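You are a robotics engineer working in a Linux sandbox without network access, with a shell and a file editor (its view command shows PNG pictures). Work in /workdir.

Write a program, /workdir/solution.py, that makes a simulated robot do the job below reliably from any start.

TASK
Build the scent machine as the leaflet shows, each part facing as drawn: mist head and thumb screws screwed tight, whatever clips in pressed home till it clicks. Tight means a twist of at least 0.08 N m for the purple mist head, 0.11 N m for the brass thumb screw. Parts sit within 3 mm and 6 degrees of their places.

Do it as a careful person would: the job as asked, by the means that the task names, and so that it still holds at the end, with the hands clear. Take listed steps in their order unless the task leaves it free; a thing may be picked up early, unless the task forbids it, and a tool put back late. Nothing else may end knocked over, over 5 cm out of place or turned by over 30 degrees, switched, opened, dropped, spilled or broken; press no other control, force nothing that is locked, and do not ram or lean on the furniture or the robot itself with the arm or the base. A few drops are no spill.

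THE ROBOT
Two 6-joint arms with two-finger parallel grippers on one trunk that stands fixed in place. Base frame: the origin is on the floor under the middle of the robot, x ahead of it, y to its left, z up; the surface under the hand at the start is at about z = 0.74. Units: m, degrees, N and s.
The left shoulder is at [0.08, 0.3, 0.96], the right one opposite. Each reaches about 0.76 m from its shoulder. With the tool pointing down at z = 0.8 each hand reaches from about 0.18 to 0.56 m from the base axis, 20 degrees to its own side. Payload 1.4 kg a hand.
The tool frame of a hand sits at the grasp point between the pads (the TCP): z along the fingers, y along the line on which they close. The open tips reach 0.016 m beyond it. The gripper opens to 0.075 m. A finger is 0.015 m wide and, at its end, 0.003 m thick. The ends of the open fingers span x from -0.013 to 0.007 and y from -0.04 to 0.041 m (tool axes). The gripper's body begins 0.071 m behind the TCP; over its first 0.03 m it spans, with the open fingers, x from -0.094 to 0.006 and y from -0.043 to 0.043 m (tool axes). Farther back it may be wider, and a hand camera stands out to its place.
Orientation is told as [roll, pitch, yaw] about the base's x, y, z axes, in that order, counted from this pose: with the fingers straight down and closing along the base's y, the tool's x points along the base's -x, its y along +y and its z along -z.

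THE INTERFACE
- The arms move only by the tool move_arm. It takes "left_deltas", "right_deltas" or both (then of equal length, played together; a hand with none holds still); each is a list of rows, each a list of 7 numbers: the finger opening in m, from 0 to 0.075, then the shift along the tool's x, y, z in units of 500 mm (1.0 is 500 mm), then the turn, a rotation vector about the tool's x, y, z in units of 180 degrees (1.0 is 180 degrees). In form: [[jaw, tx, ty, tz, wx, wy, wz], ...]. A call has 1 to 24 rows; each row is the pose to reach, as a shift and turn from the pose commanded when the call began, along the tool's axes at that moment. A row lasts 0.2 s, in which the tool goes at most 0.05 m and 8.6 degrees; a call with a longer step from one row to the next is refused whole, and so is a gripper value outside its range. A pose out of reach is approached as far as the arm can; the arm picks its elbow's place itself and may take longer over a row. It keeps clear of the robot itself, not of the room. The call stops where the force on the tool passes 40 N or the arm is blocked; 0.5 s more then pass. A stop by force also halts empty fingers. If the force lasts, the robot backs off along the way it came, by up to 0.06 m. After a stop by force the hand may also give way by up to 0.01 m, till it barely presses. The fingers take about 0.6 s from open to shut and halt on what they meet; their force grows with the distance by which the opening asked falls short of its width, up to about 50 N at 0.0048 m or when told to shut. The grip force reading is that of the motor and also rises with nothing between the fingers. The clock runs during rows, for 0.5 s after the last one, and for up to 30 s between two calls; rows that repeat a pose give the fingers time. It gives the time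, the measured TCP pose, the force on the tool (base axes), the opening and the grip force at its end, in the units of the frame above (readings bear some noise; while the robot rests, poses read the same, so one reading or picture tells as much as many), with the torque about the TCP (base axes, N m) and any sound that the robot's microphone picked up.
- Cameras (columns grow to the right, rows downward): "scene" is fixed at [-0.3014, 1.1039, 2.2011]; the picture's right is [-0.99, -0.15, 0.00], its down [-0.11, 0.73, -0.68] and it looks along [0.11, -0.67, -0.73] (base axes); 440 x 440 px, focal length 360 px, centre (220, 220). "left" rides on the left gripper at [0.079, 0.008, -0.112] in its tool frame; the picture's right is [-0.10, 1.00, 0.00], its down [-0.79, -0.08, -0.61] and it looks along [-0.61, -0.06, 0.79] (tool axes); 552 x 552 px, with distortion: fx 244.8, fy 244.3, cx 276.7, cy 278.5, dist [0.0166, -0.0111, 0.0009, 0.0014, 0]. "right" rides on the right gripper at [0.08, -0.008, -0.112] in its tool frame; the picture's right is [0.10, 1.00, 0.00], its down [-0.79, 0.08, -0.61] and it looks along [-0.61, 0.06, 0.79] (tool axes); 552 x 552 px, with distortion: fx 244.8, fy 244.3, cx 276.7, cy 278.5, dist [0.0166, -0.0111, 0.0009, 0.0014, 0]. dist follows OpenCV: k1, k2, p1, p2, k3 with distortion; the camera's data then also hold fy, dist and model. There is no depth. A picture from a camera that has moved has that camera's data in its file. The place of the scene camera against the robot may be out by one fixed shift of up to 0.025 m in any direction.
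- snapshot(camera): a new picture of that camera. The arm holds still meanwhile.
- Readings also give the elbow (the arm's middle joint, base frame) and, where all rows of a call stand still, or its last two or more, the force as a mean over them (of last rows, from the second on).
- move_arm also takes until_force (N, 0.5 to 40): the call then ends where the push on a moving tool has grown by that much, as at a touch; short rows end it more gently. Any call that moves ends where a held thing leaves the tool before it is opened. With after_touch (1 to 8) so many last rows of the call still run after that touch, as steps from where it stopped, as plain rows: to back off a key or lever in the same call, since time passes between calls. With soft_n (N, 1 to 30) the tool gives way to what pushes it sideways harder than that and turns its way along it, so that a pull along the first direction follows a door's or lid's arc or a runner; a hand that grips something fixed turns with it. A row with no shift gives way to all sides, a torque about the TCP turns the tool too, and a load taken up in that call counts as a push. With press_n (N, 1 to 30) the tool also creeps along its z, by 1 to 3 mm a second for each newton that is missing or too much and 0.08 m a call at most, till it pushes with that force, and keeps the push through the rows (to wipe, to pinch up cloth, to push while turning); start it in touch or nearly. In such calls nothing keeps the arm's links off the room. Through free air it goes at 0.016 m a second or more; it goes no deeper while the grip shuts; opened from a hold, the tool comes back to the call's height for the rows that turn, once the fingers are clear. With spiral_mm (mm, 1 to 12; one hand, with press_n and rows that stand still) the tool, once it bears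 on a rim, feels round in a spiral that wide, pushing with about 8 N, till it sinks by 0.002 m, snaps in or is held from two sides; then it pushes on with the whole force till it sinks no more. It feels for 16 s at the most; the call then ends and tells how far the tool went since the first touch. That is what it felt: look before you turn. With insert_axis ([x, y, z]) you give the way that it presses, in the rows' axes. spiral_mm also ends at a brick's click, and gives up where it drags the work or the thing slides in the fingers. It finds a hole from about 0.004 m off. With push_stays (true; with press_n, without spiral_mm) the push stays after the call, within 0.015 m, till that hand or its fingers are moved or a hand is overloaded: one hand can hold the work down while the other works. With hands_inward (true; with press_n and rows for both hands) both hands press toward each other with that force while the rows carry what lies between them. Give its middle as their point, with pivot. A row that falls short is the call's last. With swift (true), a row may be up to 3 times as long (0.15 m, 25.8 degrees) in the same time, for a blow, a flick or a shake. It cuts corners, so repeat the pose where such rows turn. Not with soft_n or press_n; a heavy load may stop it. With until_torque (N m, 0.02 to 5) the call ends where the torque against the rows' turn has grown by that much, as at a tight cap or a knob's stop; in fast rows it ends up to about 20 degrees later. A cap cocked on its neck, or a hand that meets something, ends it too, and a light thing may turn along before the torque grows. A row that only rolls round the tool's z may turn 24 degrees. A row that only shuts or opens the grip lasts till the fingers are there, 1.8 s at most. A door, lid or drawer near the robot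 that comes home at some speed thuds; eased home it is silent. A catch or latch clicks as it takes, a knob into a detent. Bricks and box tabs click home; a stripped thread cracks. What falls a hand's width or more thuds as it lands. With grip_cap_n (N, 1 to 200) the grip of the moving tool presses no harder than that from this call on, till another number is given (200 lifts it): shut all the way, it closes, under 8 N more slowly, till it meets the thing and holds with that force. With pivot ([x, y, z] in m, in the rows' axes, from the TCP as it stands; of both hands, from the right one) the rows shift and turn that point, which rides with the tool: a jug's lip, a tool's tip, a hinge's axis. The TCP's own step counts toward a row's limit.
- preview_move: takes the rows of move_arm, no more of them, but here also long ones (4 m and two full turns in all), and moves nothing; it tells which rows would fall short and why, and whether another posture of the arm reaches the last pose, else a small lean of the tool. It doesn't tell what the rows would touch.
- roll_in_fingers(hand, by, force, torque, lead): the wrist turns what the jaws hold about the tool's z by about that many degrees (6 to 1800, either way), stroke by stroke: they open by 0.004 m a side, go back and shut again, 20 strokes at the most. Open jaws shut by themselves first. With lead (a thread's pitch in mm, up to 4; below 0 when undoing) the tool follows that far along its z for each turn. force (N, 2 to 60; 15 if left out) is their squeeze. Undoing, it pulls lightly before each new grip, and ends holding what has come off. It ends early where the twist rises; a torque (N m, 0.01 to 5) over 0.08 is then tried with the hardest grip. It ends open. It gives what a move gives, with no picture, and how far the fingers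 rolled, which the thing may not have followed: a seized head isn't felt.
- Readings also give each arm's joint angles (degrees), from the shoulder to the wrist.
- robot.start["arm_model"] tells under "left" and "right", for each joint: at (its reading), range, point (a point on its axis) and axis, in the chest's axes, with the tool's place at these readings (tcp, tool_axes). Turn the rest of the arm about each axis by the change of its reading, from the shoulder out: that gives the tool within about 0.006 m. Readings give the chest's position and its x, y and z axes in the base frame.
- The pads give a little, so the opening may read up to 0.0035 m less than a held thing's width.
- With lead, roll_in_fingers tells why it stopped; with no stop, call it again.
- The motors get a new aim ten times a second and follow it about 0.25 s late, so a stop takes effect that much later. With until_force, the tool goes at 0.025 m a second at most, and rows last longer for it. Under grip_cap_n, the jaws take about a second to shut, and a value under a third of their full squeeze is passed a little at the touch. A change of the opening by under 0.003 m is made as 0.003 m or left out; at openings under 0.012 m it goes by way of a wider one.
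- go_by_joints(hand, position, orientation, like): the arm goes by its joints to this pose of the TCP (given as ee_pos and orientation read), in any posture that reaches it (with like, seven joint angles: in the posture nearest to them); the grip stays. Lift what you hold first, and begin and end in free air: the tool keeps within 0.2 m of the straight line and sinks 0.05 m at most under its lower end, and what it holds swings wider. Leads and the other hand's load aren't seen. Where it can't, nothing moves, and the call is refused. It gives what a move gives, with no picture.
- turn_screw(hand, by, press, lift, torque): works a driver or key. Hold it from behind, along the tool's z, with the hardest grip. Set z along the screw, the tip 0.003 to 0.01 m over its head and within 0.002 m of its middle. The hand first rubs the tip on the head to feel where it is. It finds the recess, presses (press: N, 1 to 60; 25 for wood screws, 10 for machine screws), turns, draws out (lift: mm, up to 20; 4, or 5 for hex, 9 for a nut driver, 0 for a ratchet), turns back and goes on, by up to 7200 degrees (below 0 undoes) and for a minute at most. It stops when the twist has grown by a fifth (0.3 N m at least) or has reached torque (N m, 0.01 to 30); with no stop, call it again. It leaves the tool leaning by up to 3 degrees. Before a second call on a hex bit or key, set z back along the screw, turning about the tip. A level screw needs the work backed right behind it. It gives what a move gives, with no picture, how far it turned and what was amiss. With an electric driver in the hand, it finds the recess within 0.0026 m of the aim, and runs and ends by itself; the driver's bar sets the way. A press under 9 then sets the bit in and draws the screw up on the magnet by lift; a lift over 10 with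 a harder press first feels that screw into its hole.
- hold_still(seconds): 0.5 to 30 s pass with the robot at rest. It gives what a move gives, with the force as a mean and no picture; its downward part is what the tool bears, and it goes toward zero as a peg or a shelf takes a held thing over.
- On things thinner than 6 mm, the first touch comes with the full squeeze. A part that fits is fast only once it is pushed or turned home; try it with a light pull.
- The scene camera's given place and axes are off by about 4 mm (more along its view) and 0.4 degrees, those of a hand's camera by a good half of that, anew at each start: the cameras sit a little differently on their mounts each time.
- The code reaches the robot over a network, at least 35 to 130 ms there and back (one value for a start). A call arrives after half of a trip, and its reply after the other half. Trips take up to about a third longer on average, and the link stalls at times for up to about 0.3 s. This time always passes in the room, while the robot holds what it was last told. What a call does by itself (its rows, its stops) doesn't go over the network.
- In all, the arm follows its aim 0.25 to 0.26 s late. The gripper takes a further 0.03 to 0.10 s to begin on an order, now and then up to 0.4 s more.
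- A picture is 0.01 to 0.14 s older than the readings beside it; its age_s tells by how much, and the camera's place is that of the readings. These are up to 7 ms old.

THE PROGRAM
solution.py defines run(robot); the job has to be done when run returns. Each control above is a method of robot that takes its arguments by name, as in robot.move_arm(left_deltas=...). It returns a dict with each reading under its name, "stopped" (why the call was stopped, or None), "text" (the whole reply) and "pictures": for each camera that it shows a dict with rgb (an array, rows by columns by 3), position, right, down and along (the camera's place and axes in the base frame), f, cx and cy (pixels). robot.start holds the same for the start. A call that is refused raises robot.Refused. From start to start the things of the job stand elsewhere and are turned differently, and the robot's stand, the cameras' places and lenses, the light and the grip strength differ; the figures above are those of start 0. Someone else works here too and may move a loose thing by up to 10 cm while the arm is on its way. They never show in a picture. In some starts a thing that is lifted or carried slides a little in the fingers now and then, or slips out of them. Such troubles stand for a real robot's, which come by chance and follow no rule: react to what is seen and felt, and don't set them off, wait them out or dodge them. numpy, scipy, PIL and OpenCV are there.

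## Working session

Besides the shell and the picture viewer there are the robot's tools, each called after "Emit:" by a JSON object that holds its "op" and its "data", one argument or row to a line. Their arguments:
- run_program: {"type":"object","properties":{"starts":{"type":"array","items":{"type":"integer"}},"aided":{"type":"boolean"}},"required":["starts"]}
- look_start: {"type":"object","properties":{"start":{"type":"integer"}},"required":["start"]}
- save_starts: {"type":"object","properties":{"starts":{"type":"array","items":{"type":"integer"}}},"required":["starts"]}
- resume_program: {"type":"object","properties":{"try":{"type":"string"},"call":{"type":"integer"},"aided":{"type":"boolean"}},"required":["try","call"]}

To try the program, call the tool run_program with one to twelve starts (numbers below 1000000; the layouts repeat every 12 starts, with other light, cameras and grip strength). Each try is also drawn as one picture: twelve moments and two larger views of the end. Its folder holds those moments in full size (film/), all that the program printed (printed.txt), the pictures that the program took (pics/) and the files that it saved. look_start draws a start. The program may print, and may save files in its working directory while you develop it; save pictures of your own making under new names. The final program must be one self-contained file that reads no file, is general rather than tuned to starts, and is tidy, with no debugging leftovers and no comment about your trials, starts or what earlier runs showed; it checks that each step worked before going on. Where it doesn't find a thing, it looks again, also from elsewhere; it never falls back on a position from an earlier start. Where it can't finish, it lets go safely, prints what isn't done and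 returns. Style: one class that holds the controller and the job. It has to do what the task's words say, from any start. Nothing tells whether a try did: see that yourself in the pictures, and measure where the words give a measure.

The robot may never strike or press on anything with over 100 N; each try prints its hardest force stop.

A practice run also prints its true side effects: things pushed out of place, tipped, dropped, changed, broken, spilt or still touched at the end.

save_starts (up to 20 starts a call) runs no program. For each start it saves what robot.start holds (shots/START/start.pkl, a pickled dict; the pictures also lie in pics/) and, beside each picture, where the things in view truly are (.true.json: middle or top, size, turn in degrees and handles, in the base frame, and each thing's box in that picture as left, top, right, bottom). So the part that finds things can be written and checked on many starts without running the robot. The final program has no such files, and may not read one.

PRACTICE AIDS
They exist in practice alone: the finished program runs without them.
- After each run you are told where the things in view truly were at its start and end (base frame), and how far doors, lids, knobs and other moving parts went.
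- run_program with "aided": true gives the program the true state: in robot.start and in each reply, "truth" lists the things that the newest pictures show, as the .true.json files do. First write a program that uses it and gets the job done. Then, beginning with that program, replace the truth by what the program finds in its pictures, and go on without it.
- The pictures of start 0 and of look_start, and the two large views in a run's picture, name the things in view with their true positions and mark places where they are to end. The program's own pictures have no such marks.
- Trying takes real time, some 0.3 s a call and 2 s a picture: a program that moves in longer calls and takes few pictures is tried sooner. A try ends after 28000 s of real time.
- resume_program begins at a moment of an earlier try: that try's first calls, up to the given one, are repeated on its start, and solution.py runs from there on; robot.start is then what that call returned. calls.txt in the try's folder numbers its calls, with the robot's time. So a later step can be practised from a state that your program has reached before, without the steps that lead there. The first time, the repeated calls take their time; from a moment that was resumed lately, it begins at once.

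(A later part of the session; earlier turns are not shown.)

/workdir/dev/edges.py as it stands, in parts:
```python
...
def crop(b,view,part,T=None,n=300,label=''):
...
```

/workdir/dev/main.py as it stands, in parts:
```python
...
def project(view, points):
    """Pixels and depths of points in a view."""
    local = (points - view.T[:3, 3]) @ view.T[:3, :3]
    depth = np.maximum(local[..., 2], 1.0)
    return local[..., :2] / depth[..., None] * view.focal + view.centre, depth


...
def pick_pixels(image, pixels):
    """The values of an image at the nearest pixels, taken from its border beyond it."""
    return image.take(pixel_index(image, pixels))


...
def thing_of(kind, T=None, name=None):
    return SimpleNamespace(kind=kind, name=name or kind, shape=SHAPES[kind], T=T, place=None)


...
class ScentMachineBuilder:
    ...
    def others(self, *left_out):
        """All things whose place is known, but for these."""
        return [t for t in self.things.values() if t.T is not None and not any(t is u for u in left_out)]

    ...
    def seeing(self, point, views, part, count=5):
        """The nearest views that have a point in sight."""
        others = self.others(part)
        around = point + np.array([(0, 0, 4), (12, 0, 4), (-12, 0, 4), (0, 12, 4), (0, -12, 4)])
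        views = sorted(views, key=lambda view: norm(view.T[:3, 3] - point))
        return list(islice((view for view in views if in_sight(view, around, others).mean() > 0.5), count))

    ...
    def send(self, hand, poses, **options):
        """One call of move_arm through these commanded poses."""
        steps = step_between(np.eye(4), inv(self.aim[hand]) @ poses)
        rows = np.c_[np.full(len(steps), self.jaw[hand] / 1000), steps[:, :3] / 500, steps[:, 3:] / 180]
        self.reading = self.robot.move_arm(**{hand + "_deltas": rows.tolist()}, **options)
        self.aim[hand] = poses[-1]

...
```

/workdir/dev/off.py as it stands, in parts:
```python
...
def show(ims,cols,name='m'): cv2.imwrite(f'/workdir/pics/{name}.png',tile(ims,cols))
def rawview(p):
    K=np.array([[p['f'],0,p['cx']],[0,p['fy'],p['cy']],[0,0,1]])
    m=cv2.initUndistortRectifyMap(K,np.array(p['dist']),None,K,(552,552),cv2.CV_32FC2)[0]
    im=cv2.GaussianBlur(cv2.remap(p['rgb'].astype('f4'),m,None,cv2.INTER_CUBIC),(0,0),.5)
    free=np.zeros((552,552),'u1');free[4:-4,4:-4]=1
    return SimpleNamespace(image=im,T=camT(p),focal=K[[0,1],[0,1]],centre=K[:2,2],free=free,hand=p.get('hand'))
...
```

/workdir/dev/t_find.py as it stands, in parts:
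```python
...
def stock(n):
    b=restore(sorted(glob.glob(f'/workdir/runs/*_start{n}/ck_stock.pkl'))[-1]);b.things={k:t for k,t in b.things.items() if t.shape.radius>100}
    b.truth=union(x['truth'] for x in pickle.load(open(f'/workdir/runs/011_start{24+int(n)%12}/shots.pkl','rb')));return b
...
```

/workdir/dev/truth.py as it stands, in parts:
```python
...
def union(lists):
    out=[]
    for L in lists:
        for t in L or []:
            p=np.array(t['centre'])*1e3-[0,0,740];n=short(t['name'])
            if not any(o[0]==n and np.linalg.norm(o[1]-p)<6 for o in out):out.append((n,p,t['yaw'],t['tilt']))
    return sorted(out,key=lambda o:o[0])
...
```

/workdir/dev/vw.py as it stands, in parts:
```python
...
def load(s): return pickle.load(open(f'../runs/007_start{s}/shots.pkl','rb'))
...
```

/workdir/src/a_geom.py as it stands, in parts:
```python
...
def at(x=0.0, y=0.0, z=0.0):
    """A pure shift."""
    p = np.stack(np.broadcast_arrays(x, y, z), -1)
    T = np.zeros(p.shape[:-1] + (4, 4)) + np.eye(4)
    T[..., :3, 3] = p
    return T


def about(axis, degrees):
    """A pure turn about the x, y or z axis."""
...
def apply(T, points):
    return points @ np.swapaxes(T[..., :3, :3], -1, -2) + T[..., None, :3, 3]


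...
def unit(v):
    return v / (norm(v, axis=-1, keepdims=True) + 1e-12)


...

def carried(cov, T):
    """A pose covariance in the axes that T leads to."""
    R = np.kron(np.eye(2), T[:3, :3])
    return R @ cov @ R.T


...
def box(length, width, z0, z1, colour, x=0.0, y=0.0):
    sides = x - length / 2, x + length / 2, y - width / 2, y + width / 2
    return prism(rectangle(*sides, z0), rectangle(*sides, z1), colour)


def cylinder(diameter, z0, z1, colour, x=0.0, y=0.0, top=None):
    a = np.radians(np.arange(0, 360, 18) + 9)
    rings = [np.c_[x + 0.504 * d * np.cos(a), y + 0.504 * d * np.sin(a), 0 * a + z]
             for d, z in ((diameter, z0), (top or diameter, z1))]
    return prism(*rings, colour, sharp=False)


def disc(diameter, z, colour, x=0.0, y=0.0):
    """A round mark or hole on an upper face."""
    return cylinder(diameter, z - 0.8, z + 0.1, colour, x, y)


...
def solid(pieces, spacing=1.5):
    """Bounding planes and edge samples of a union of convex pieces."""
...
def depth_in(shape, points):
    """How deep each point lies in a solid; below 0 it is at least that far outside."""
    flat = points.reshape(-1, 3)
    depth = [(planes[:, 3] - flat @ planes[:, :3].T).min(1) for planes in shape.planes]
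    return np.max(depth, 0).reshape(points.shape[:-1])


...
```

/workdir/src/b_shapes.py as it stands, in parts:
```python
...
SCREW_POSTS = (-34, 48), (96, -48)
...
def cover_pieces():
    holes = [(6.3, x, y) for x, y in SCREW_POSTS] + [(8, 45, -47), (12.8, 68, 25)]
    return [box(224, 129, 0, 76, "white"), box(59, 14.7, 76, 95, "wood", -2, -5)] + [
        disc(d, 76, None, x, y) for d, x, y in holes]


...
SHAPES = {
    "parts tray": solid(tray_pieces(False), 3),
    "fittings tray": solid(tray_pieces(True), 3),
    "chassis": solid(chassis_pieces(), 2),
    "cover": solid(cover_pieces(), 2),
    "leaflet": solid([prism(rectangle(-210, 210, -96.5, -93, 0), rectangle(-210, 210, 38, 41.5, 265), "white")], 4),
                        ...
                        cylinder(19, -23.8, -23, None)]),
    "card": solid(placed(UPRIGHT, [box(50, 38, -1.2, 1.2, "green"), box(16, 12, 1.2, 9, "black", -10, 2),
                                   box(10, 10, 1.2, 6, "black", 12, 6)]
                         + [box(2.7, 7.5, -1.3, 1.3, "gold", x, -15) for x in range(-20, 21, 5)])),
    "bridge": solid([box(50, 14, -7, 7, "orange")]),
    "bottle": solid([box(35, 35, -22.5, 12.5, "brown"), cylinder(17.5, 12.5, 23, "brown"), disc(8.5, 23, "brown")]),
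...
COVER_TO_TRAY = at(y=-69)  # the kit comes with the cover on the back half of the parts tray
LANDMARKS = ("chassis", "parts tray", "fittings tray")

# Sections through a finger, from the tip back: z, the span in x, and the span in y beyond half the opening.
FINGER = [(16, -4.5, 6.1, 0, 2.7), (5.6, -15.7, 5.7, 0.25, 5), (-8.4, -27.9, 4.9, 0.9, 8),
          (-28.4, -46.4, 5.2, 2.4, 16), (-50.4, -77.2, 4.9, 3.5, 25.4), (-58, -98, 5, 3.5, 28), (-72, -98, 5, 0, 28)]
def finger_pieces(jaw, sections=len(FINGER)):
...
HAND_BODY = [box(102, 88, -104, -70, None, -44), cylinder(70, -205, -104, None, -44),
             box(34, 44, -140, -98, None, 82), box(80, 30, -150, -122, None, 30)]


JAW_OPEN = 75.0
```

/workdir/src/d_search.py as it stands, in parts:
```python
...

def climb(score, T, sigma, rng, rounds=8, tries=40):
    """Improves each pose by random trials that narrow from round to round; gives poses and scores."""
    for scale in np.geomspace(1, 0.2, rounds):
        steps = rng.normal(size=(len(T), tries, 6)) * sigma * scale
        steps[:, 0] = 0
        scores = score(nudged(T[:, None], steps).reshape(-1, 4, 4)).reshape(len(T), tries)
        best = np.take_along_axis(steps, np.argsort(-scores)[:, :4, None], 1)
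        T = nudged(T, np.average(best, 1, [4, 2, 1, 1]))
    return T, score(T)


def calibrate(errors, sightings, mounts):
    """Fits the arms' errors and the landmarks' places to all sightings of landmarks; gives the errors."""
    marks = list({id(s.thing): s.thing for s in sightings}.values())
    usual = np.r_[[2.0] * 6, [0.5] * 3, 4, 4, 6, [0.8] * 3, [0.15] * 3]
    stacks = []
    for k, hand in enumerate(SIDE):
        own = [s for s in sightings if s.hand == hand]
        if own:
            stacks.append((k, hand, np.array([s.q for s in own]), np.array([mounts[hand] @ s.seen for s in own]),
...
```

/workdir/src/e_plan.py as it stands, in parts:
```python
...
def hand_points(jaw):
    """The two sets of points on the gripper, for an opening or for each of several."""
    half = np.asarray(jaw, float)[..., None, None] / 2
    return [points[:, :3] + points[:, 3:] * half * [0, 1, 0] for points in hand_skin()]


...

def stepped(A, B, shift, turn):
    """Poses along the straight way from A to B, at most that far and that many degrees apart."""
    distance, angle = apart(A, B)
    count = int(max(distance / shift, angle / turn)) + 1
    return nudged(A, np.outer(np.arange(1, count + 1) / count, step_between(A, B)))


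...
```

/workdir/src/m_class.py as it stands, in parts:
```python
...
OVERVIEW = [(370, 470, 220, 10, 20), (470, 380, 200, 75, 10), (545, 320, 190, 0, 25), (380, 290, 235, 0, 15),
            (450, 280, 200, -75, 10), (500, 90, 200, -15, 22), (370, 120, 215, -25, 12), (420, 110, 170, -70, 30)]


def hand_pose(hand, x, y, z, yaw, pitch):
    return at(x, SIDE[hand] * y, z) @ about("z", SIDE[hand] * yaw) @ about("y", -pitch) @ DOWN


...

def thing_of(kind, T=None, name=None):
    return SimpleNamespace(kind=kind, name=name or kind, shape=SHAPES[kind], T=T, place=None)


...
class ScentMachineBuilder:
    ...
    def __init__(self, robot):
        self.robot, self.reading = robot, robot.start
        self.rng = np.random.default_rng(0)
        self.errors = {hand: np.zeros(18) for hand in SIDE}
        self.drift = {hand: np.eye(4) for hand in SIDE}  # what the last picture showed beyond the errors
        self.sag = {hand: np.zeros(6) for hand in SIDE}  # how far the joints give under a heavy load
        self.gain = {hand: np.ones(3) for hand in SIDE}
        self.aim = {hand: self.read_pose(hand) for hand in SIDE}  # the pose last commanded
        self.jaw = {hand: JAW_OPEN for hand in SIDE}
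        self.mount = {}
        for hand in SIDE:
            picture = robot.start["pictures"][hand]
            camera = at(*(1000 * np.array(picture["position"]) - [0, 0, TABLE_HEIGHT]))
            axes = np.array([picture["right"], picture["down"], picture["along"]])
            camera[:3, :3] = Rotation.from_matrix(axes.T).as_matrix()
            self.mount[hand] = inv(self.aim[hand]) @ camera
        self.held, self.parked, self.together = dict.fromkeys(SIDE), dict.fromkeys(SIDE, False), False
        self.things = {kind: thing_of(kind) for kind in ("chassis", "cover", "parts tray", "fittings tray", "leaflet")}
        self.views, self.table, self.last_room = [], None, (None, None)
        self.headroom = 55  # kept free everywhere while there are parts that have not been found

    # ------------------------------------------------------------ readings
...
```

```bash
cd /workdir && cat dev/t_find.py dev/t_plan.py dev/truth.py dev/look2.py; sed -n 1,60p dev/off.py
```

```text
from devrun import *
from off import crop,show,classes
from truth import union
import glob
KINDS=['cell']*4+['card','strap','filter','fan','bottle','pump','tube','bridge','mist head','screw','screw','wheel','nozzle']
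def stock(n):
    b=restore(sorted(glob.glob(f'/workdir/runs/*_start{n}/ck_stock.pkl'))[-1]);b.things={k:t for k,t in b.things.items() if t.shape.radius>100}
    b.truth=union(x['truth'] for x in pickle.load(open(f'/workdir/runs/011_start{24+int(n)%12}/shots.pkl','rb')));return b
def found(n,verbose=False):
    b=stock(n)
    if verbose:b.note=lambda *w:print(fmt(w))
    P=[thing_of(k,None,k+str(i)) for i,k in enumerate(KINDS)]
    for p in P:b.things[p.name]=p
    t=time.time();b.search(P,b.views);b.t=time.time()-t;b.P=P
    return b
def gauge(b):
    A=np.array([[p for n,p,y,_ in b.truth if n==k][0][:2] for k in('chassis','cover','filter')]);B=np.array([b.things[k].T[:2,3] for k in('chassis','cover','filter6')])
    M=cv2.estimateAffinePartial2D(A,B,ransacReprojThreshold=50)[0];return lambda p:np.r_[M@np.r_[p[:2],1],p[2]]
if __name__=='__main__':
  for n in sys.argv[1:]:
    b=found(n,len(sys.argv)==2);g=gauge(b);out=[]
    for p in b.P:
        if p.T is None:out.append(p.kind+' MISSING');continue
        c=[(norm(g(x)-p.T[:3,3]),t) for k,x,y,t in b.truth if k==p.kind];e,t=min(c) if c else (0,0)
        mt=slope(p.T[:3,2]);bad=e>9 or p.fit.merit<.8 or (p.kind!='cell' and min(abs(mt-t),abs(abs(mt-t)-90)if p.kind in('bridge','fan') else 99,abs(mt+t-180)if p.kind in('wheel','filter','fan','strap','bridge') else 99)>8)
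        if bad:out.append('%s e%.0f tilt %.0f/%.0f sup %.2f like %.2f'%(p.kind,e,mt,t,p.fit.support,p.fit.likeness))
    print(n,len(b.views),'%.1fs'%b.t,'; '.join(out))
    pickle.dump({p.name:p.T for p in b.P},open(f'parts{n}.pkl','wb'))
    if len(sys.argv)==2:show([crop(v,p.T[:3,3],max(p.shape.radius*1.2,25),[(p.shape,p.T)],160,others=b.others(),label=p.kind) for p in b.P if p.T is not None for v in (b.seeing(p.T[:3,3],b.views,p)*2)[:2]],10)
from devrun import *
b=restore('/workdir/runs/024_start36/ck_s7.pkl')
for k,step in enumerate(STEPS):
    if k<8:continue
    part=[t for t in b.things.values() if t.kind==step.kind and t.place is None][0];G=grasps_of(part.kind);t=time.time();o=[]
    starts=part.T@SYMMETRY[part.kind]
    for h in SIDE:
        here=b.offers(h,part,starts,[(8,0),(4,.8)],leans=(0,) if len(starts)>4 else (0,-12,12));there=b.offers(h,part,at(z=step.drop)@b.goals(step),[(4,0),(2,.5)],upright=1+10*step.twist)
        o+=[here.cost.min(),there.cost.min(),(G.prices+here.cost+there.cost).min()]
    print(part.name,part.T[:3,3].round(),round(slope(part.T[:3,2])),np.array(o),'%.1fs'%(time.time()-t))
    part.T=b.goals(step)[0];part.place=step.place
import pickle,numpy as np
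SHORT={'chassis':'chassis','fan':'fan','filter':'filter','pump':'pump','bottle':'bottle','tube':'tube','cover':'cover','blue cell':'cell','strap':'strap','card':'card','bridge':'bridge','mist':'mist head','screw':'screw','wheel':'wheel','nozzle':'nozzle','fittings':'fittings tray','parts board':'parts tray','leaflet':'leaflet'}
def short(n): return ([v for k,v in SHORT.items() if k in n]+[n])[0]
def union(lists):
    out=[]
    for L in lists:
        for t in L or []:
            p=np.array(t['centre'])*1e3-[0,0,740];n=short(t['name'])
            if not any(o[0]==n and np.linalg.norm(o[1]-p)<6 for o in out):out.append((n,p,t['yaw'],t['tilt']))
    return sorted(out,key=lambda o:o[0])
if __name__=='__main__':
    for s in range(24,36):
        U=union(x['truth'] for x in pickle.load(open(f'../runs/011_start{s}/shots.pkl','rb')))
        print(s%12,len(U),'; '.join('%s %d,%d,%d y%d t%d'%(n,*p.round(),y,t) for n,p,y,t in U if n in('screw','card','tube','nozzle','wheel','bridge','fan','leaflet') and (t>4 or n in('nozzle','wheel','leaflet'))))
from t_find import *
ims=[]
for n in (36,37,38,39,40,41):
    b=found(n) if not os.path.exists(f'parts{n}.pkl') else None
    if b:pickle.dump({p.name:p.T for p in b.P},open(f'parts{n}.pkl','wb'))
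    b=stock(n)
    for k,T in pickle.load(open(f'parts{n}.pkl','rb')).items():b.things[k]=thing_of(k.rstrip('0123456789'),T,k)
    for name in ('card4','bridge11','fan7'):
        p=b.things[name]
        if p.T is None:continue
        up=-p.T[2,1]>0
        if name=='card4' and up or name=='bridge11' and n==38 or name=='fan7' and n in(36,37):
            V=b.seeing(p.T[:3,3],b.views,p,6 if name!='card4' else 3)
            ims+=[crop(v,p.T[:3,3],36,[(p.shape,p.T)] if name=='card4' else [],225,others=b.others(),label='%d %s side%+.0f'%(n,name,np.sign((v.T[:3,3]-p.T[:3,3])@p.T[:3,1]))) for v in V]
show(ims[:32],8);print(len(ims))
# offline helpers on top of main.py
import sys,pickle,time;sys.path.insert(0,'/workdir/dev')
import main
from main import *
np.set_printoptions(precision=2,suppress=True,linewidth=170)
def mmT(T): T=T.copy();T[:3,3]=T[:3,3]*1e3-[0,0,740];return T
def camT(p):
    C=at(*(np.array(p['position'])*1e3-[0,0,740]));C[:3,:3]=Rotation.from_matrix(np.array([p['right'],p['down'],p['along']]).T).as_matrix();return C
def tile(ims,cols):
    ims=list(ims)
    while len(ims)%cols: ims.append(np.zeros_like(ims[0]))
    return np.vstack([np.hstack(ims[i:i+cols]) for i in range(0,len(ims),cols)])
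def crop(view,P,half,items=(),n=300,label='',others=(),gamma=.8):
    """zoomed crop about world point P with edge overlays; items=(shape,T)"""
    u,d=project(view,np.asarray(P,float));r=half*view.focal[0]/d;k=n/(2*r)
    M=np.array([[k,0,n/2-k*u[0]],[0,k,n/2-k*u[1]]]);im=cv2.warpAffine(view.image.astype('f4')/64,M,(n,n),flags=cv2.INTER_CUBIC)
    im=np.ascontiguousarray((np.clip(im/255,0,1)**gamma*255).astype('u1')[...,::-1])
    for j,(shape,T) in enumerate(items):
        i,_=visible_edges(view,shape,T,[o for o in others if o.T is not T])
        for x in project(view,apply(T,shape.points[i]))[0]@M[:,:2].T+M[:,2]: cv2.circle(im,(int(x[0]*16),int(x[1]*16)),11,((0,255,255),(255,0,255))[j>0],-1,cv2.LINE_AA,4)
    im=np.ascontiguousarray(im[::-1,::-1]);cv2.putText(im,label,(3,12),0,.4,(255,255,255),1)
    return im
def show(ims,cols,name='m'): cv2.imwrite(f'/workdir/pics/{name}.png',tile(ims,cols))
def rawview(p):
    K=np.array([[p['f'],0,p['cx']],[0,p['fy'],p['cy']],[0,0,1]])
    m=cv2.initUndistortRectifyMap(K,np.array(p['dist']),None,K,(552,552),cv2.CV_32FC2)[0]
    im=cv2.GaussianBlur(cv2.remap(p['rgb'].astype('f4'),m,None,cv2.INTER_CUBIC),(0,0),.5)
    free=np.zeros((552,552),'u1');free[4:-4,4:-4]=1
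    return SimpleNamespace(image=im,T=camT(p),focal=K[[0,1],[0,1]],centre=K[:2,2],free=free,hand=p.get('hand'))
def bundle(build,par,free,obs,rounds=(2.5,2,1.5,1.2),sig=1.0,spacing=1.5,quiet=False):
    """obs: list of namespaces(pairs=[(view,key,others)],T,cov,prior); build(par,key)->pieces. refines poses and parameters"""
    for R in rounds:
        cache={};M=[]
        for o in obs:
            rows=[]
            for view,key,others in o.pairs:
                if key not in cache:
                    S=solid(build(par,key),spacing);dP=[]
                    for k in free:
                        dV=(np.concatenate([p.corners.reshape(-1,3) for p in build(dict(par,**{k:par[k]+.1}),key)])-S.corners)/.1
                        dP.append(dV[S.ends[:,0]]*(1-S.share[:,None])+dV[S.ends[:,1]]*S.share[:,None])
                    cache[key]=S,np.array(dP)
                S,dP=cache[key];sm=visible_edges(view,S,o.T,others)
                if not len(sm[0]):continue
                J,d,c,sz=edge_terms(view,S,o.T,sm,o.T[:3,3],R)
                rows.append((J[:,:6],np.einsum('kij,ij->ik',dP[:,sm[0]],J[:,:3]@o.T[:3,:3]),d,c*sz/.36))
            if rows:M.append((o,*map(np.concatenate,zip(*rows))))
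        x=np.zeros(len(free));xs=[np.zeros(6)]*len(M)
        for it in range(6):
            H=np.eye(len(free))*sig;g=-x*sig;keep=[]
            for (o,A,B,d,w),xi in zip(M,xs):
                r=d-A@xi-B@x;W=w/(1+(r/(R/4))**2);P=inv(o.cov);Hi=inv(A.T@(A*W[:,None])+P);C=A.T@(B*W[:,None]);gi=A.T@(W*r)+P@(step_between(o.T,o.prior)-xi)
                H+=B.T@(B*W[:,None])-C.T@Hi@C;g+=B.T@(W*r)-C.T@Hi@gi;keep.append((Hi,C,gi))
            dx=np.linalg.solve(H,g);x+=dx;xs=[xi+Hi@(gi-C@dx) for xi,(Hi,C,gi) in zip(xs,keep)]
        for k,v in zip(free,x):par[k]+=v
        for m,xi in zip(M,xs):m[0].T=nudged(m[0].T,xi)
    sd=np.sqrt(np.diag(inv(H)))
    if not quiet:print(' '.join('%s=%.2f(%.2f)'%(k,par[k],e) for k,e in zip(free,sd)),'| med res %.2f'%np.median(np.abs(np.concatenate([m[3][m[4]>.5] for m in M]))))
def classes(v,names):
    cols=[(255,255,255),(0,0,255),(0,255,0),(255,0,0),(0,255,255),(255,0,255),(255,255,0),(0,128,255)];o=np.zeros(v.image.shape)
```

```bash
cd /workdir/dev && cat > look2.py <<'E'
from t_find import *
ims=[]
for s in range(24,36):
    U=union(x['truth'] for x in pickle.load(open(f'../runs/011_start{s}/shots.pkl','rb')))
    print(s%12,['%s %d,%d,%.0f y%d t%d'%(n,*p,y,t) for n,p,y,t in U if n=='card'])
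for n in (36,37,38,39,40,41):
    b=stock(n)
    for k,T in pickle.load(open(f'parts{n}.pkl','rb')).items():b.things[k]=thing_of(k.rstrip('0123456789'),T,k)
    p=b.things['card4']
    print(n,p.T[:3,3],p.T[2,:3])
    V=b.seeing(p.T[:3,3],b.views,p,4)
    ims+=[crop(v,p.T[:3,3],36,[(p.shape,p.T)] if k%2 else [],225,others=b.others(),label='%d'%n) for k,v in enumerate(V)]
show(ims[:32],8);print(len(ims))
E
python3 look2.py
```

```text
0 ['card 361,-555,6 y-76 t95']
1 ['card 540,-519,5 y175 t71']
2 ['card 410,-137,7 y-69 t90']
3 ['card 496,-320,10 y71 t90']
4 ['card 571,-237,6 y169 t98']
5 ['card 524,-383,10 y167 t90']
6 ['card 392,-82,4 y-141 t90']
7 ['card 534,-181,4 y4 t90']
8 ['card 448,-121,4 y-113 t90']
9 ['card 703,-407,6 y90 t97']
10 ['card 345,-269,5 y75 t71']
11 ['card 551,-119,10 y-41 t90']
36 [ 372.6  -548.5    12.13] [ 0.02  1.   -0.08]
37 [ 535.13 -518.29   13.87] [ 0.13  0.98 -0.13]
38 [ 419.74 -139.39   10.5 ] [ 0.06  1.   -0.01]
39 [ 512.28 -303.92   14.53] [-0.26  0.97  0.01]
40 [ 559.09 -241.42   10.74] [-0.03  0.99 -0.15]
41 [ 524.01 -373.26   13.62] [-0.26  0.96 -0.  ]
24
```

View /workdir/pics/m.png

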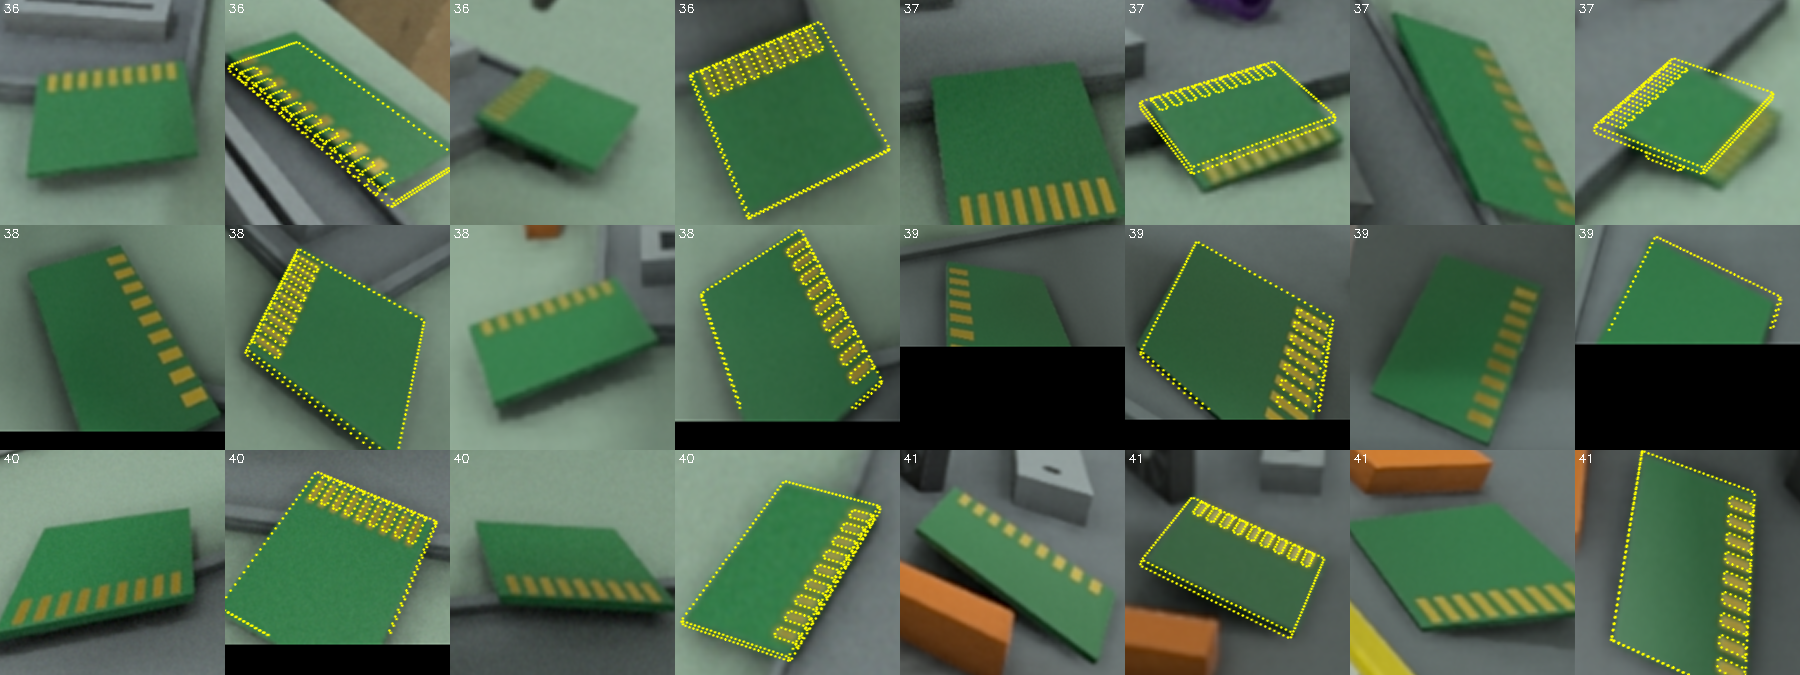

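```bash
cd /workdir/dev && cat > look2.py <<'E'
from off import *
from truth import *
ims=[]
for s in range(30,36):
    S=pickle.load(open(f'../runs/011_start{s}/shots.pkl','rb'))
    if s==30:print(S[0].keys())
    U=union(x['truth'] for x in S);P=[p for n,p,y,t in U if n=='card'][0]
    V=[]
    for x in S:
        pic=x['pic'] if 'pic' in x else x
        v=rawview(pic);v.image=v.image*64;u,d=project(v,P)
        if 30<u[0]<520 and 20<u[1]<330:V.append((d,v))
    V.sort(key=lambda a:a[0])
    ims+=[crop(v,P,60,[],300,label='%d'%s) for d,v in (V*3)[:2]]
show(ims,6)
E
python3 look2.py; ls ../runs/007_start0 | head
```

```text
dict_keys(['hand', 'reading', 'picture', 'truth'])
calls.txt
film
film.png
log.txt
pics
printed.txt
shots.pkl
solution.pyTraceback (most recent call last):
  File "/workdir/dev/look2.py", line 11, in <module>
    v=rawview(pic);v.image=v.image*64;u,d=project(v,P)
  File "/workdir/dev/off.py", line 25, in rawview
    K=np.array([[p['f'],0,p['cx']],[0,p['fy'],p['cy']],[0,0,1]])
                 ~^^^^^
KeyError: 'f'
```

```bash
cd /workdir/dev && sed -i "s/pic=x\['pic'\] if 'pic' in x else x/pic=x['picture']/" look2.py && python3 look2.py && echo ok
```

```text
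dict_keys(['hand', 'reading', 'picture', 'truth'])
ok
```

View /workdir/pics/m.png

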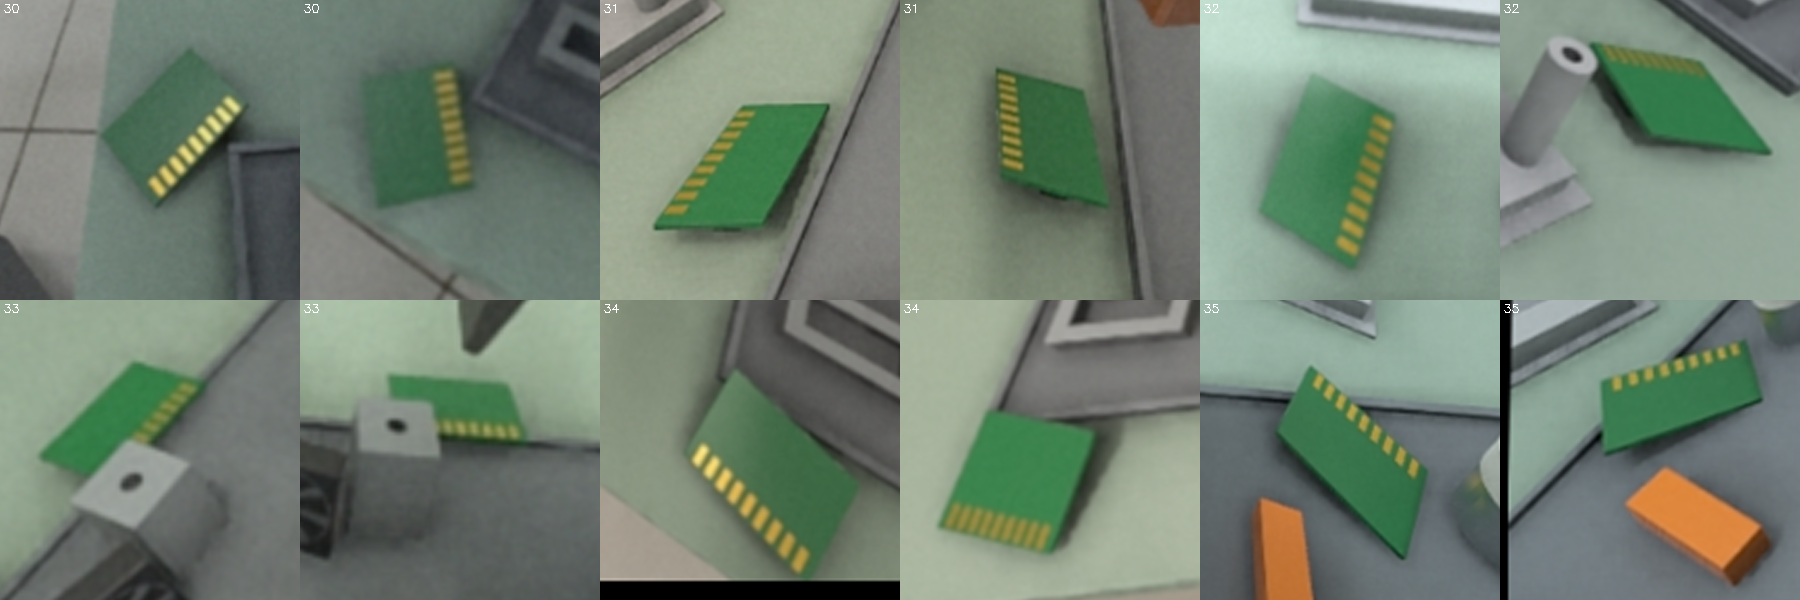

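```bash
cd /workdir
grep -h "spiral_mm" runs/0[12]*/log.txt runs/03*/log.txt | sed 's/.*g[0-9]* //' | sed 's/[-0-9.]\+/N/g' | sort | uniq -c | sort -rn | cut -c1-330; echo; grep -h "until_torque" runs/02*/log.txt runs/03*/log.txt | sed 's/.*g[0-9]* //' | sed 's/[-0-9.]\+/N/g' | sort | uniq -c | sort -rn | cut -c1-330; echo; cat runs/0[123]*/log.txt | grep '^#' | grep -v "spiral_mm\|until_torque" | sed 's/.* w[-0-9.]* g[-0-9]* //' | sed 's/[-0-9.]\+/N/g' | sort | uniq -c | sort -rn | cut -c1-300 | head -24
```

```text
      5 the left tool went since the first touch: [N, N, N]
      4 the right tool went since the first touch: [N, N, N]
      3 the right went: [N, N, N] | stopped in row N (right hand): it sank and bears again, or is held from two sides
      3 the left went: [N, N, N]
      1 the right went: [N, N, N]
      1 the left went: [N, N, N] | stopped in row N (left hand): it sank and bears again, or is held from two sides
      1 the left tool went since the first touch: [N, N, N] | stopped in row N (left hand): it sank and bears again, or is held from two sides; the commanded pose is now the measured one | STOPPED stopped in row N (left hand): it sank and bears again, or is held from two sides; the commanded pose is now the measured one

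     15 
      1 stopped in row N (right hand): the torque grew by the amount asked

   1340 
      6 heard: snap
      6 fingers rolled: N | strokes: N
      3 right hand out of reach, approached as far as the arm can: row N (row N: joint N at its end (N is at the shoulder); short by N m and N degrees)
      2 stops so far: N
      1 stops so far: N | stopped in row N (left hand): the arm was blocked (hand on something outside)
      1 left hand out of reach, approached as far as the arm can: row N (row N: the arm would meet the other arm; short by N m and N degrees)
      1 left hand out of reach, approached as far as the arm can: row N (row N: joint N at its end (N is at the shoulder); short by N m and N degrees)
      1 heard: thud, thud, thud
      1 heard: thud, thud
      1 fingers rolled: N | strokes: N | stopped: the grip shut on nothing
```

```bash
cd /workdir && grep -h -B1 -A1 "spiral_mm" runs/02[2345]*/log.txt runs/03*/log.txt | cut -c1-250 | sed "s/'//g; s/move_arm //" | head -48
```

```text
  touch [-0.05 -0.86 10.49 -0.26 -0.04  0.21]
#140 t269 l {left_deltas: 6, press_n: 6, spiral_mm: 3} F[1.1, -0.1, -1.5] w13.2 g50 the left tool went since the first touch: [-0.0002, -0.0005, -0.0044] | stopped in row 6 (left hand): it sank and bears again, or is held from two side
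  spiral [-0.18 -1.13  7.17 -0.18 -0.05  0.71]
--
  touch [ 1.36 -1.98 10.31 -0.7  -1.03 -0.13]
#187 t342 l {left_deltas: 6, press_n: 6, spiral_mm: 3} F[-4.7, 2.8, 7.6] w13.0 g50 the left tool went since the first touch: [0.0001, 0.0003, -0.0012]
  spiral [ 2.23 -0.68  8.79 -1.7  -2.92 -0.15]
--
  touch [ 2.36 -3.05 10.2  -0.54 -0.61 -0.05]
#245 t429 l {left_deltas: 6, press_n: 6, spiral_mm: 3} F[-3.5, 1.5, 7.0] w13.2 g50 the left tool went since the first touch: [-0.001, -0.0002, -0.0035]
  spiral [ 2.15 -2.56  6.01 -0.9  -0.33  1.43]
--
  touch [ 1.31  1.82 10.61  0.33 -0.19  0.31]
#297 t514 r {right_deltas: 6, press_n: 6, spiral_mm: 3} F[-1.6, -1.3, 7.3] w13.2 g50 the right tool went since the first touch: [0.0007, -0.0001, -0.0003]
  spiral [ 2.11  1.4   9.58  0.46 -3.19  0.69]
--
  touch [-0.21  2.34 10.46  0.5  -0.36  0.19]
#316 t546 r {right_deltas: 6, press_n: 6, spiral_mm: 3} F[0.2, 1.4, 9.1] w13.2 g50 the right tool went since the first touch: [0.0004, -0.0002, -0.0003]
  spiral [ 1.21  1.1   9.6   0.62 -3.35 -0.  ]
--
  touch [ 0.03 -0.56 10.21 -0.24 -0.06  0.13]
#385 t644 l {left_deltas: 6, press_n: 6, spiral_mm: 3} F[-1.8, 1.7, 7.8] w14.9 g50 the left went: [0.0002, -0.0003, -0.0007]
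  spiral [ 0.97 -0.64  8.66 -3.28 -3.94  0.47]
--
  touch [-1.47  0.03  5.09 -0.08  0.19  0.12]
#408 t678 l {left_deltas: 6, press_n: 6, spiral_mm: 3} F[-0.7, 1.6, 6.6] w14.9 g50 the left went: [-0.0002, 0.0001, -0.0003]
  spiral [-2.1  -0.44  3.99 -0.78 -2.36  0.06]
--
  touch [ 0.4   1.29 12.88  0.27 -0.19  0.05]
#490 t798 r {right_deltas: 6, press_n: 6, spiral_mm: 3} F[0.4, -0.6, -0.8] w7.0 g50 the right went: [-0.0011, -0.0014, -0.0107] | stopped in row 6 (right hand): it sank and bears again, or is held from two sides
  spiral [-0.44 -0.86  2.54 -0.13 -0.12  0.04]
--
  touch [ 0.98  1.02 11.17  0.25 -0.28 -0.05]
#538 t878 r {right_deltas: 6, press_n: 6, spiral_mm: 3} F[0.3, 0.1, 0.0] w35.8 g50 the right went: [-0.0011, -0.0007, -0.0104] | stopped in row 6 (right hand): it sank and bears again, or is held from two sides
  spiral [-0.09  0.66  1.24 -0.14 -0.22 -0.32]
--
  touch [ 1.34 -0.43  6.69 -0.02 -0.13 -0.21]
#632 t1014 r {right_deltas: 6, press_n: 6, spiral_mm: 3} F[-1.4, -1.0, 7.7] w13.2 g50 the right went: [0.0, -0.0001, 0.0002]
  spiral [ 0.78 -0.31  6.25  1.03 -4.16 -0.58]
--
  touch [ 0.27  0.98  5.63  0.81 -0.5   0.12]
#647 t1031 r {right_deltas: 6, press_n: 6, spiral_mm: 3} F[-0.5, 0.2, 0.5] w13.2 g49 the right went: [-0.0011, 0.0005, -0.0051] | stopped in row 6 (right hand): it sank and bears again, or is held from two sides
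  spiral [-0.34  1.31  0.76  0.98 -1.09 -0.11]
--
  touch [ 2.5  -3.43 13.39 -0.71 -0.8   0.1 ]
#768 t1222 l {left_deltas: 6, press_n: 6, spiral_mm: 3} F[2.6, -4.3, 2.0] w59.8 g50 the left went: [-0.002, -0.0025, -0.0115] | stopped in row 6 (left hand): it sank and bears again, or is held from two sides
  spiral [ 4.24 -3.76 -2.17  0.07 -1.42 -0.42]
--
```

```bash
cd /workdir && cp -r src /tmp/src_old && python3 - <<'E'
import re
def sub(f,a,b,n=1):
    s=open(f).read();assert a in s,(f,a);open(f,'w').write(s.replace(a,b) if n==0 else s.replace(a,b,n))
# shapes
f='src/b_shapes.py'
sub(f,'''[box(224, 129, 0, 76, "white"), box(59, 14.7, 76, 95, "wood", -2, -5)] + [
        disc(d, 76, None, x, y) for d, x, y in holes]''','''[box(224, 129, 0, 77, "white"), box(59, 14.7, 77, 96, "wood", -2, -5)] + [
        disc(d, 77, None, x, y) for d, x, y in holes]''')
sub(f,'''box(16, 12, 1.2, 9, "black", -10, 2),
                                   box(10, 10, 1.2, 6, "black", 12, 6)]''','''box(16, 12, 1.2, 6.8, "black", -10, 2),
                                   box(10, 10, 1.2, 6.8, "black", 12, 6)]''')
sub(f,'''solid([box(50, 14, -7, 7, "orange")]),''','''solid([box(50, 14, -7, 7, "orange")] + [cylinder(7, -7.1, -6.3, None, x) for x in (-17, 17)]),''')
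sub(f,'''LANDMARKS = ("chassis", "parts tray", "fittings tray")
''','''LANDMARKS = ("chassis", "parts tray", "fittings tray")
HEAVY = "chassis", "cover"
''')
sub(f,'''box(80, 30, -150, -122, None, 30)]


JAW_OPEN = 75.0
''','''box(80, 30, -150, -122, None, 30)]
ONE_FINGER, BODY = solid(finger_pieces(0)[len(FINGER):], 20), solid(HAND_BODY, 20)
JAW_OPEN = 75.0
''')
# geometry
f='src/a_geom.py'
sub(f,'''def carried(cov, T):
    """A pose covariance in the axes that T leads to."""
    R = np.kron(np.eye(2), T[:3, :3])
    return R @ cov @ R.T
''','''def carried(cov, T, point):
    """The covariance of the pose T, given in its own axes, as it bears on something fixed to T at that point."""
    lever = np.eye(6)
    lever[:3, 3:] = np.radians(np.cross(point - T[:3, 3], np.eye(3)))
    lever = lever @ np.kron(np.eye(2), T[:3, :3])
    return lever @ cov @ lever.T
''')
f='src/d_search.py'
sub(f,'''def climb(score, T, sigma, rng, rounds=8, tries=40):''','''def climb(score, T, cov, rng, rounds=8, tries=40):''')
sub(f,'''        steps = rng.normal(size=(len(T), tries, 6)) * sigma * scale
''','''        steps = rng.multivariate_normal(np.zeros(6), cov * scale ** 2, (len(T), tries))
''')
sub(f,'''def calibrate(errors''','''def holes_side(views, T):
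    """The turn about its length that brings the bridge's model at T to have its holes where the views show them."""
    turns, scores = about("x", [0, 90, 180, 270]), []
    spots = np.array([(x + dx, dy, -7) for x in (-17, 17, -7, 7) for dx in (-1.5, 1.5) for dy in (-1.5, 1.5)])
    for face in T @ turns:
        dark, weights = 0.2 + 0.05 * face[2, 2], 1.0
        for view in views:
            pixels = project(view, apply(face, spots))[0]
            facing = -face[:3, 2] @ unit(view.T[:3, 3] - face[:3, 3])
            if facing > 0.25 and pick_pixels(view.free, pixels).all():
                ends, middle = pick_pixels(view.image[..., 0], pixels).reshape(2, -1).mean(1)
                dark, weights = dark + 20 * facing * (1 - ends / middle), weights + 20 * facing
        scores.append(dark / weights)
    return turns[np.argmax(scores)]


def calibrate(errors''')
f='src/e_plan.py'
sub(f,'''def stepped(A''','''def hands_apart(relative, jaw, other_jaw):
    """The gap between a gripper and another one at each of these poses relative to it."""
    near, far = hand_points(other_jaw)
    points = apply(relative, np.concatenate([near[..., ::3, :], far[..., ::3, :]], -2))
    folded = points.copy()
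    folded[..., 1] = np.abs(points[..., 1]) - np.asarray(jaw)[..., None] / 2
    depth = depth_in(ONE_FINGER, folded) + np.clip(-0.15 * (points[..., 2] + 10), 0, 8)
    return -np.maximum(depth, depth_in(BODY, points) + 10).max(-1)


def stepped(A''')
E
cat > src/f_grasp.py <<'E'
# ---------------------------------------------------------------- the leaflet, and ways to hold its parts


def step_of(kind, x, y, z, rim, rest=0.0, drop=0.0, clips=False, twist=0.0, pitch=0.0):
    """A part's place on the chassis, and how it is fastened: by a clip, or by a thread and that twist in N m.

    rim, rest and drop are heights above that place: where the part first meets its seat, where
    it lies till it is fastened, and from where it may be let go.
    """
    return SimpleNamespace(kind=kind, place=at(x, y, z), rim=rim, rest=rest, drop=drop, clips=clips,
                           twist=twist, pitch=pitch)


STEPS = [step_of("cell", -74.9, y, 23.2, 12.5, 6, 4, clips=True) for y in (-38.25, 38.25, -12.75, 12.75)] + [
    step_of("card", 66, -20, 23, 12, 2, 2, clips=True),
    step_of("strap", -75, 0, 35.5, 7, 1.5, clips=True),
    step_of("filter", -8, -46, 24, 12, drop=3),
    step_of("fan", -8, -22, 24, 12, drop=3),
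    step_of("bottle", 68, 25, 27, 12),
    step_of("pump", -12, 18, 29, 12),
    step_of("tube", 68, 25, 35, 38.5, drop=12),
    step_of("bridge", 5, 18, 54, 7, 1, clips=True),
    step_of("mist head", 68, 25, 64, 18.5, 6, 6, twist=0.08, pitch=3),
    step_of("cover", 0, 0, 3, 86),
    *(step_of("screw", x, y, 79, 13, 4, 7, twist=0.11, pitch=0.8) for x, y in SCREW_POSTS),
    step_of("wheel", 45, -47, 88, 7, 1.5, 1, clips=True),
    step_of("nozzle", 68, 25, 90.5, 7, 1.5, 1, clips=True),
]
ROUND, HALF_TURN = about("z", np.arange(0, 360, 15)), about("z", [0, 180])
EITHER_WAY = np.r_[HALF_TURN, HALF_TURN @ about("x", 180)]
# The turns that leave a part looking the same.
SYMMETRY = {kind: ROUND for kind in ("pump", "tube", "mist head", "screw", "wheel", "nozzle")} | {
    "cell": about("x", np.arange(0, 360, 15)), "strap": EITHER_WAY, "filter": EITHER_WAY, "fan": EITHER_WAY,
    "bottle": ROUND[::6], "bridge": HALF_TURN, "card": ROUND[:1], "cover": ROUND[:1], "chassis": ROUND[:1]}
# Where a part may be pinched: the closing axis, the width, the point between the pads, and a price.
PINCHES = {
    "cell": [("y", 14.5, (x, 0, 0), abs(x) / 8) for x in (-14, 0, 14)],
    "card": [("y", 2.4, (x, 0, 15), abs(x) / 20) for x in (0, -12)] + [("y", 2.4, (0, 0, -14), 1)]
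            + [("x", 50, (0, 0, z), 0.5) for z in (-8, 2, 12)] + [("z", 12, (-10, -4, 2), 1)],
    "strap": [("x", 16, (0, y, 1), abs(y) / 30) for y in (-25, 0, 25)] + [("z", 10, (0, y, 0), 1) for y in (-25, 25)],
    "fan": [("y", 12, (0, 0, 13), 0), ("x", 40, (0, 0, 12), 0.2), ("x", 40, (0, 0, -12), 0.2)],
    "filter": [("y", 8, (0, 0, 13), 0), ("x", 40, (0, 0, 12), 0.2), ("x", 40, (0, 0, -12), 0.2)],
    "bottle": [("y", 35, (0, 0, 3), 0), ("y", 35, (0, 0, -12), 0.5), ("y", 17.5, (0, 0, 18), 1.5)],
    "pump": [("y", 27, (0, 0, 8), 0), ("y", 27, (0, 0, -14), 0.5)],
    "tube": [("y", 14, (0, 0, 19.5), 0), ("y", 5.6, (0, 0, 0), 1), ("y", 5.6, (0, 0, -14), 1.2)],
    "bridge": [("y", 14, (x, 0, 0), abs(x) / 30) for x in (-14, 0, 14)]
              + [("z", 14, (x, 0, 0), 0.3) for x in (-16, 0, 16)] + [("x", 50, (0, 0, 0), 0.5)],
    "mist head": [("y", 30, (0, 0, 2), 0), ("y", 30, (0, 0, -13), 0.3)],
    "screw": [("y", 20, (0, 0, 7), 0), ("y", 4.8, (0, 0, -6), 1)],
    "wheel": [("y", 22, (0, 0, 1), 0), ("z", 14, (0, 6, 0), 1)],
    "nozzle": [("y", 22, (0, 0, -3), 0)],
    "cover": [("y", 14.7, (-2, -5, 88), 0), ("x", 59, (-2, -5, 88), 0.5)],
    "chassis": [],
}
KNURLS = {"mist head": (15, 30, 30), "screw": (20, 20, 200)}  # for screwing: the TCP's height, the width, the grip
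APPROACH = 28.0  # the last stretch to a part runs along the fingers
ASIDE = 110.0  # how far to their own sides the hands wait before and after they meet
PAD = -1.5  # the middle of the pads in the tool's x


@lru_cache
def grasps_of(kind):
    """The ways to pinch a part: tool poses in the part's axes, with their widths and prices."""
    frames = [(at(*point) @ {"x": about("z", 90), "y": np.eye(4), "z": about("x", 90)}[axis], width, price)
              for axis, width, point, price in PINCHES[kind]]
    if kind == "chassis":
        frames = [(at(x, y, z) @ about("z", np.degrees(np.arctan2(y, x)) + skew), width, np.hypot(x, y) / 100)
                  for x, y, z, width in ((22, 18, 36, 12), (-34, 48, 60, 13), (45, -47, 58, 12))
                  for skew in range(0, 180, 30)]
    poses, widths, prices = [], [], []
    for frame, width, price in frames:
        for depth, extra in ((2, 0), (7, 0.1), (11, 0.4), (13, 1.2)):
            T = (frame @ about("y", np.arange(0, 360, 15))[:, None] @ HALF_TURN @ at(-PAD, 0, -depth)).reshape(-1, 4, 4)
            near, far = hand_points(width + 3)
            T = T[depth_in(SHAPES[kind], apply(T, near[::2])).max(1) < -0.5]
            T = T[depth_in(SHAPES[kind], apply(T, far[far[:, 2] > -70][::2])).max(1) < -1.5]
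            poses, widths, prices = poses + list(T), widths + [width] * len(T), prices + [price + extra] * len(T)
    return SimpleNamespace(poses=np.array(poses), widths=np.array(widths), prices=np.array(prices))


E
python3 - <<'E'
def sub(f,a,b):
    s=open(f).read();assert a in s,(f,a);open(f,'w').write(s.replace(a,b,1))
f='/workdir/src/m_class.py'
sub(f,'''def thing_of(kind, T=None, name=None):
    return SimpleNamespace(kind=kind, name=name or kind, shape=SHAPES[kind], T=T, place=None)
''','''def thing_of(kind):
    """T is a thing's pose, if known, and place its pose on the chassis once it is in."""
    return SimpleNamespace(kind=kind, shape=SHAPES[kind], T=None, place=None)
''')
sub(f,'''        self.things = {kind: thing_of(kind) for kind in ("chassis", "cover", "parts tray", "fittings tray", "leaflet")}
        self.views, self.table, self.last_room = [], None, (None, None)
        self.headroom = 55  # kept free everywhere while there are parts that have not been found
''','''        self.large = {kind: thing_of(kind) for kind in ("chassis", "cover", "fittings tray", "parts tray", "leaflet")}
        self.parts = [thing_of(step.kind) for step in STEPS if step.kind != "cover"]
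        self.chassis, self.cover = self.large["chassis"], self.large["cover"]
        self.marks = []  # the things by which the cameras find their places
        self.table, self.last_room, self.clicks = None, (None, None), 0
''')
sub(f,'''def hand_pose(''','''WHOLE_TABLE = [(x, y) for x in (375, 505, 635) for y in np.arange(-585, 600, 130)]
HEADROOM = 55  # kept free on the way, for parts that lie where they are not expected


def hand_pose(''')
sub(f,'''(420, 110, 170, -70, 30)]


WHOLE''','''(420, 110, 170, -70, 30)]
WHOLE''')
E
```

```text
(no output)
```

```bash
cd /workdir && diff -rq src /tmp/src_old; sed -n 1,50p src/m_class.py; grep -n "hands_apart\|holes_side\|def carried\|HEAVY" src/*.py
```

```text
Files src/a_geom.py and /tmp/src_old/a_geom.py differ
Files src/b_shapes.py and /tmp/src_old/b_shapes.py differ
Files src/d_search.py and /tmp/src_old/d_search.py differ
Files src/e_plan.py and /tmp/src_old/e_plan.py differ
Files src/f_grasp.py and /tmp/src_old/f_grasp.py differ
Files src/m_class.py and /tmp/src_old/m_class.py differ
# ---------------------------------------------------------------- the controller and the job


# Poses for a first look, as x, y (to the hand's own side), z, yaw and pitch.
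OVERVIEW = [(370, 470, 220, 10, 20), (470, 380, 200, 75, 10), (545, 320, 190, 0, 25), (380, 290, 235, 0, 15),
            (450, 280, 200, -75, 10), (500, 90, 200, -15, 22), (370, 120, 215, -25, 12), (420, 110, 170, -70, 30)]
WHOLE_TABLE = [(x, y) for x in (375, 505, 635) for y in np.arange(-585, 600, 130)]
HEADROOM = 55  # kept free on the way, for parts that lie where they are not expected


def hand_pose(hand, x, y, z, yaw, pitch):
    return at(x, SIDE[hand] * y, z) @ about("z", SIDE[hand] * yaw) @ about("y", -pitch) @ DOWN


def parking_pose(hand):
    return hand_pose(hand, 220, 430, 260, 20, 0)


def thing_of(kind):
    """T is a thing's pose, if known, and place its pose on the chassis once it is in."""
    return SimpleNamespace(kind=kind, shape=SHAPES[kind], T=None, place=None)


class Trouble(Exception):
    """A step did not work out."""


class ScentMachineBuilder:
    """Finds the parts with the hand cameras and puts the machine together."""

    def __init__(self, robot):
        self.robot, self.reading = robot, robot.start
        self.rng = np.random.default_rng(0)
        self.errors = {hand: np.zeros(18) for hand in SIDE}
        self.drift = {hand: np.eye(4) for hand in SIDE}  # what the last picture showed beyond the errors
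        self.sag = {hand: np.zeros(6) for hand in SIDE}  # how far the joints give under a heavy load
        self.gain = {hand: np.ones(3) for hand in SIDE}
        self.aim = {hand: self.read_pose(hand) for hand in SIDE}  # the pose last commanded
        self.jaw = {hand: JAW_OPEN for hand in SIDE}
        self.mount = {}
        for hand in SIDE:
            picture = robot.start["pictures"][hand]
            camera = at(*(1000 * np.array(picture["position"]) - [0, 0, TABLE_HEIGHT]))
            axes = np.array([picture["right"], picture["down"], picture["along"]])
            camera[:3, :3] = Rotation.from_matrix(axes.T).as_matrix()
            self.mount[hand] = inv(self.aim[hand]) @ camera
        self.held, self.parked, self.together = dict.fromkeys(SIDE), dict.fromkeys(SIDE, False), False
        self.large = {kind: thing_of(kind) for kind in ("chassis", "cover", "fittings tray", "parts tray", "leaflet")}
        self.parts = [thing_of(step.kind) for step in STEPS if step.kind != "cover"]
        self.chassis, self.cover = self.large["chassis"], self.large["cover"]
src/a_geom.py:83:def carried(cov, T, point):
src/b_shapes.py:75:HEAVY = "chassis", "cover"
src/d_search.py:164:def holes_side(views, T):
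src/e_plan.py:81:def hands_apart(relative, jaw, other_jaw):
src/q_handle.py:87:        for _ in range(2 * (part.kind in HEAVY)):
```

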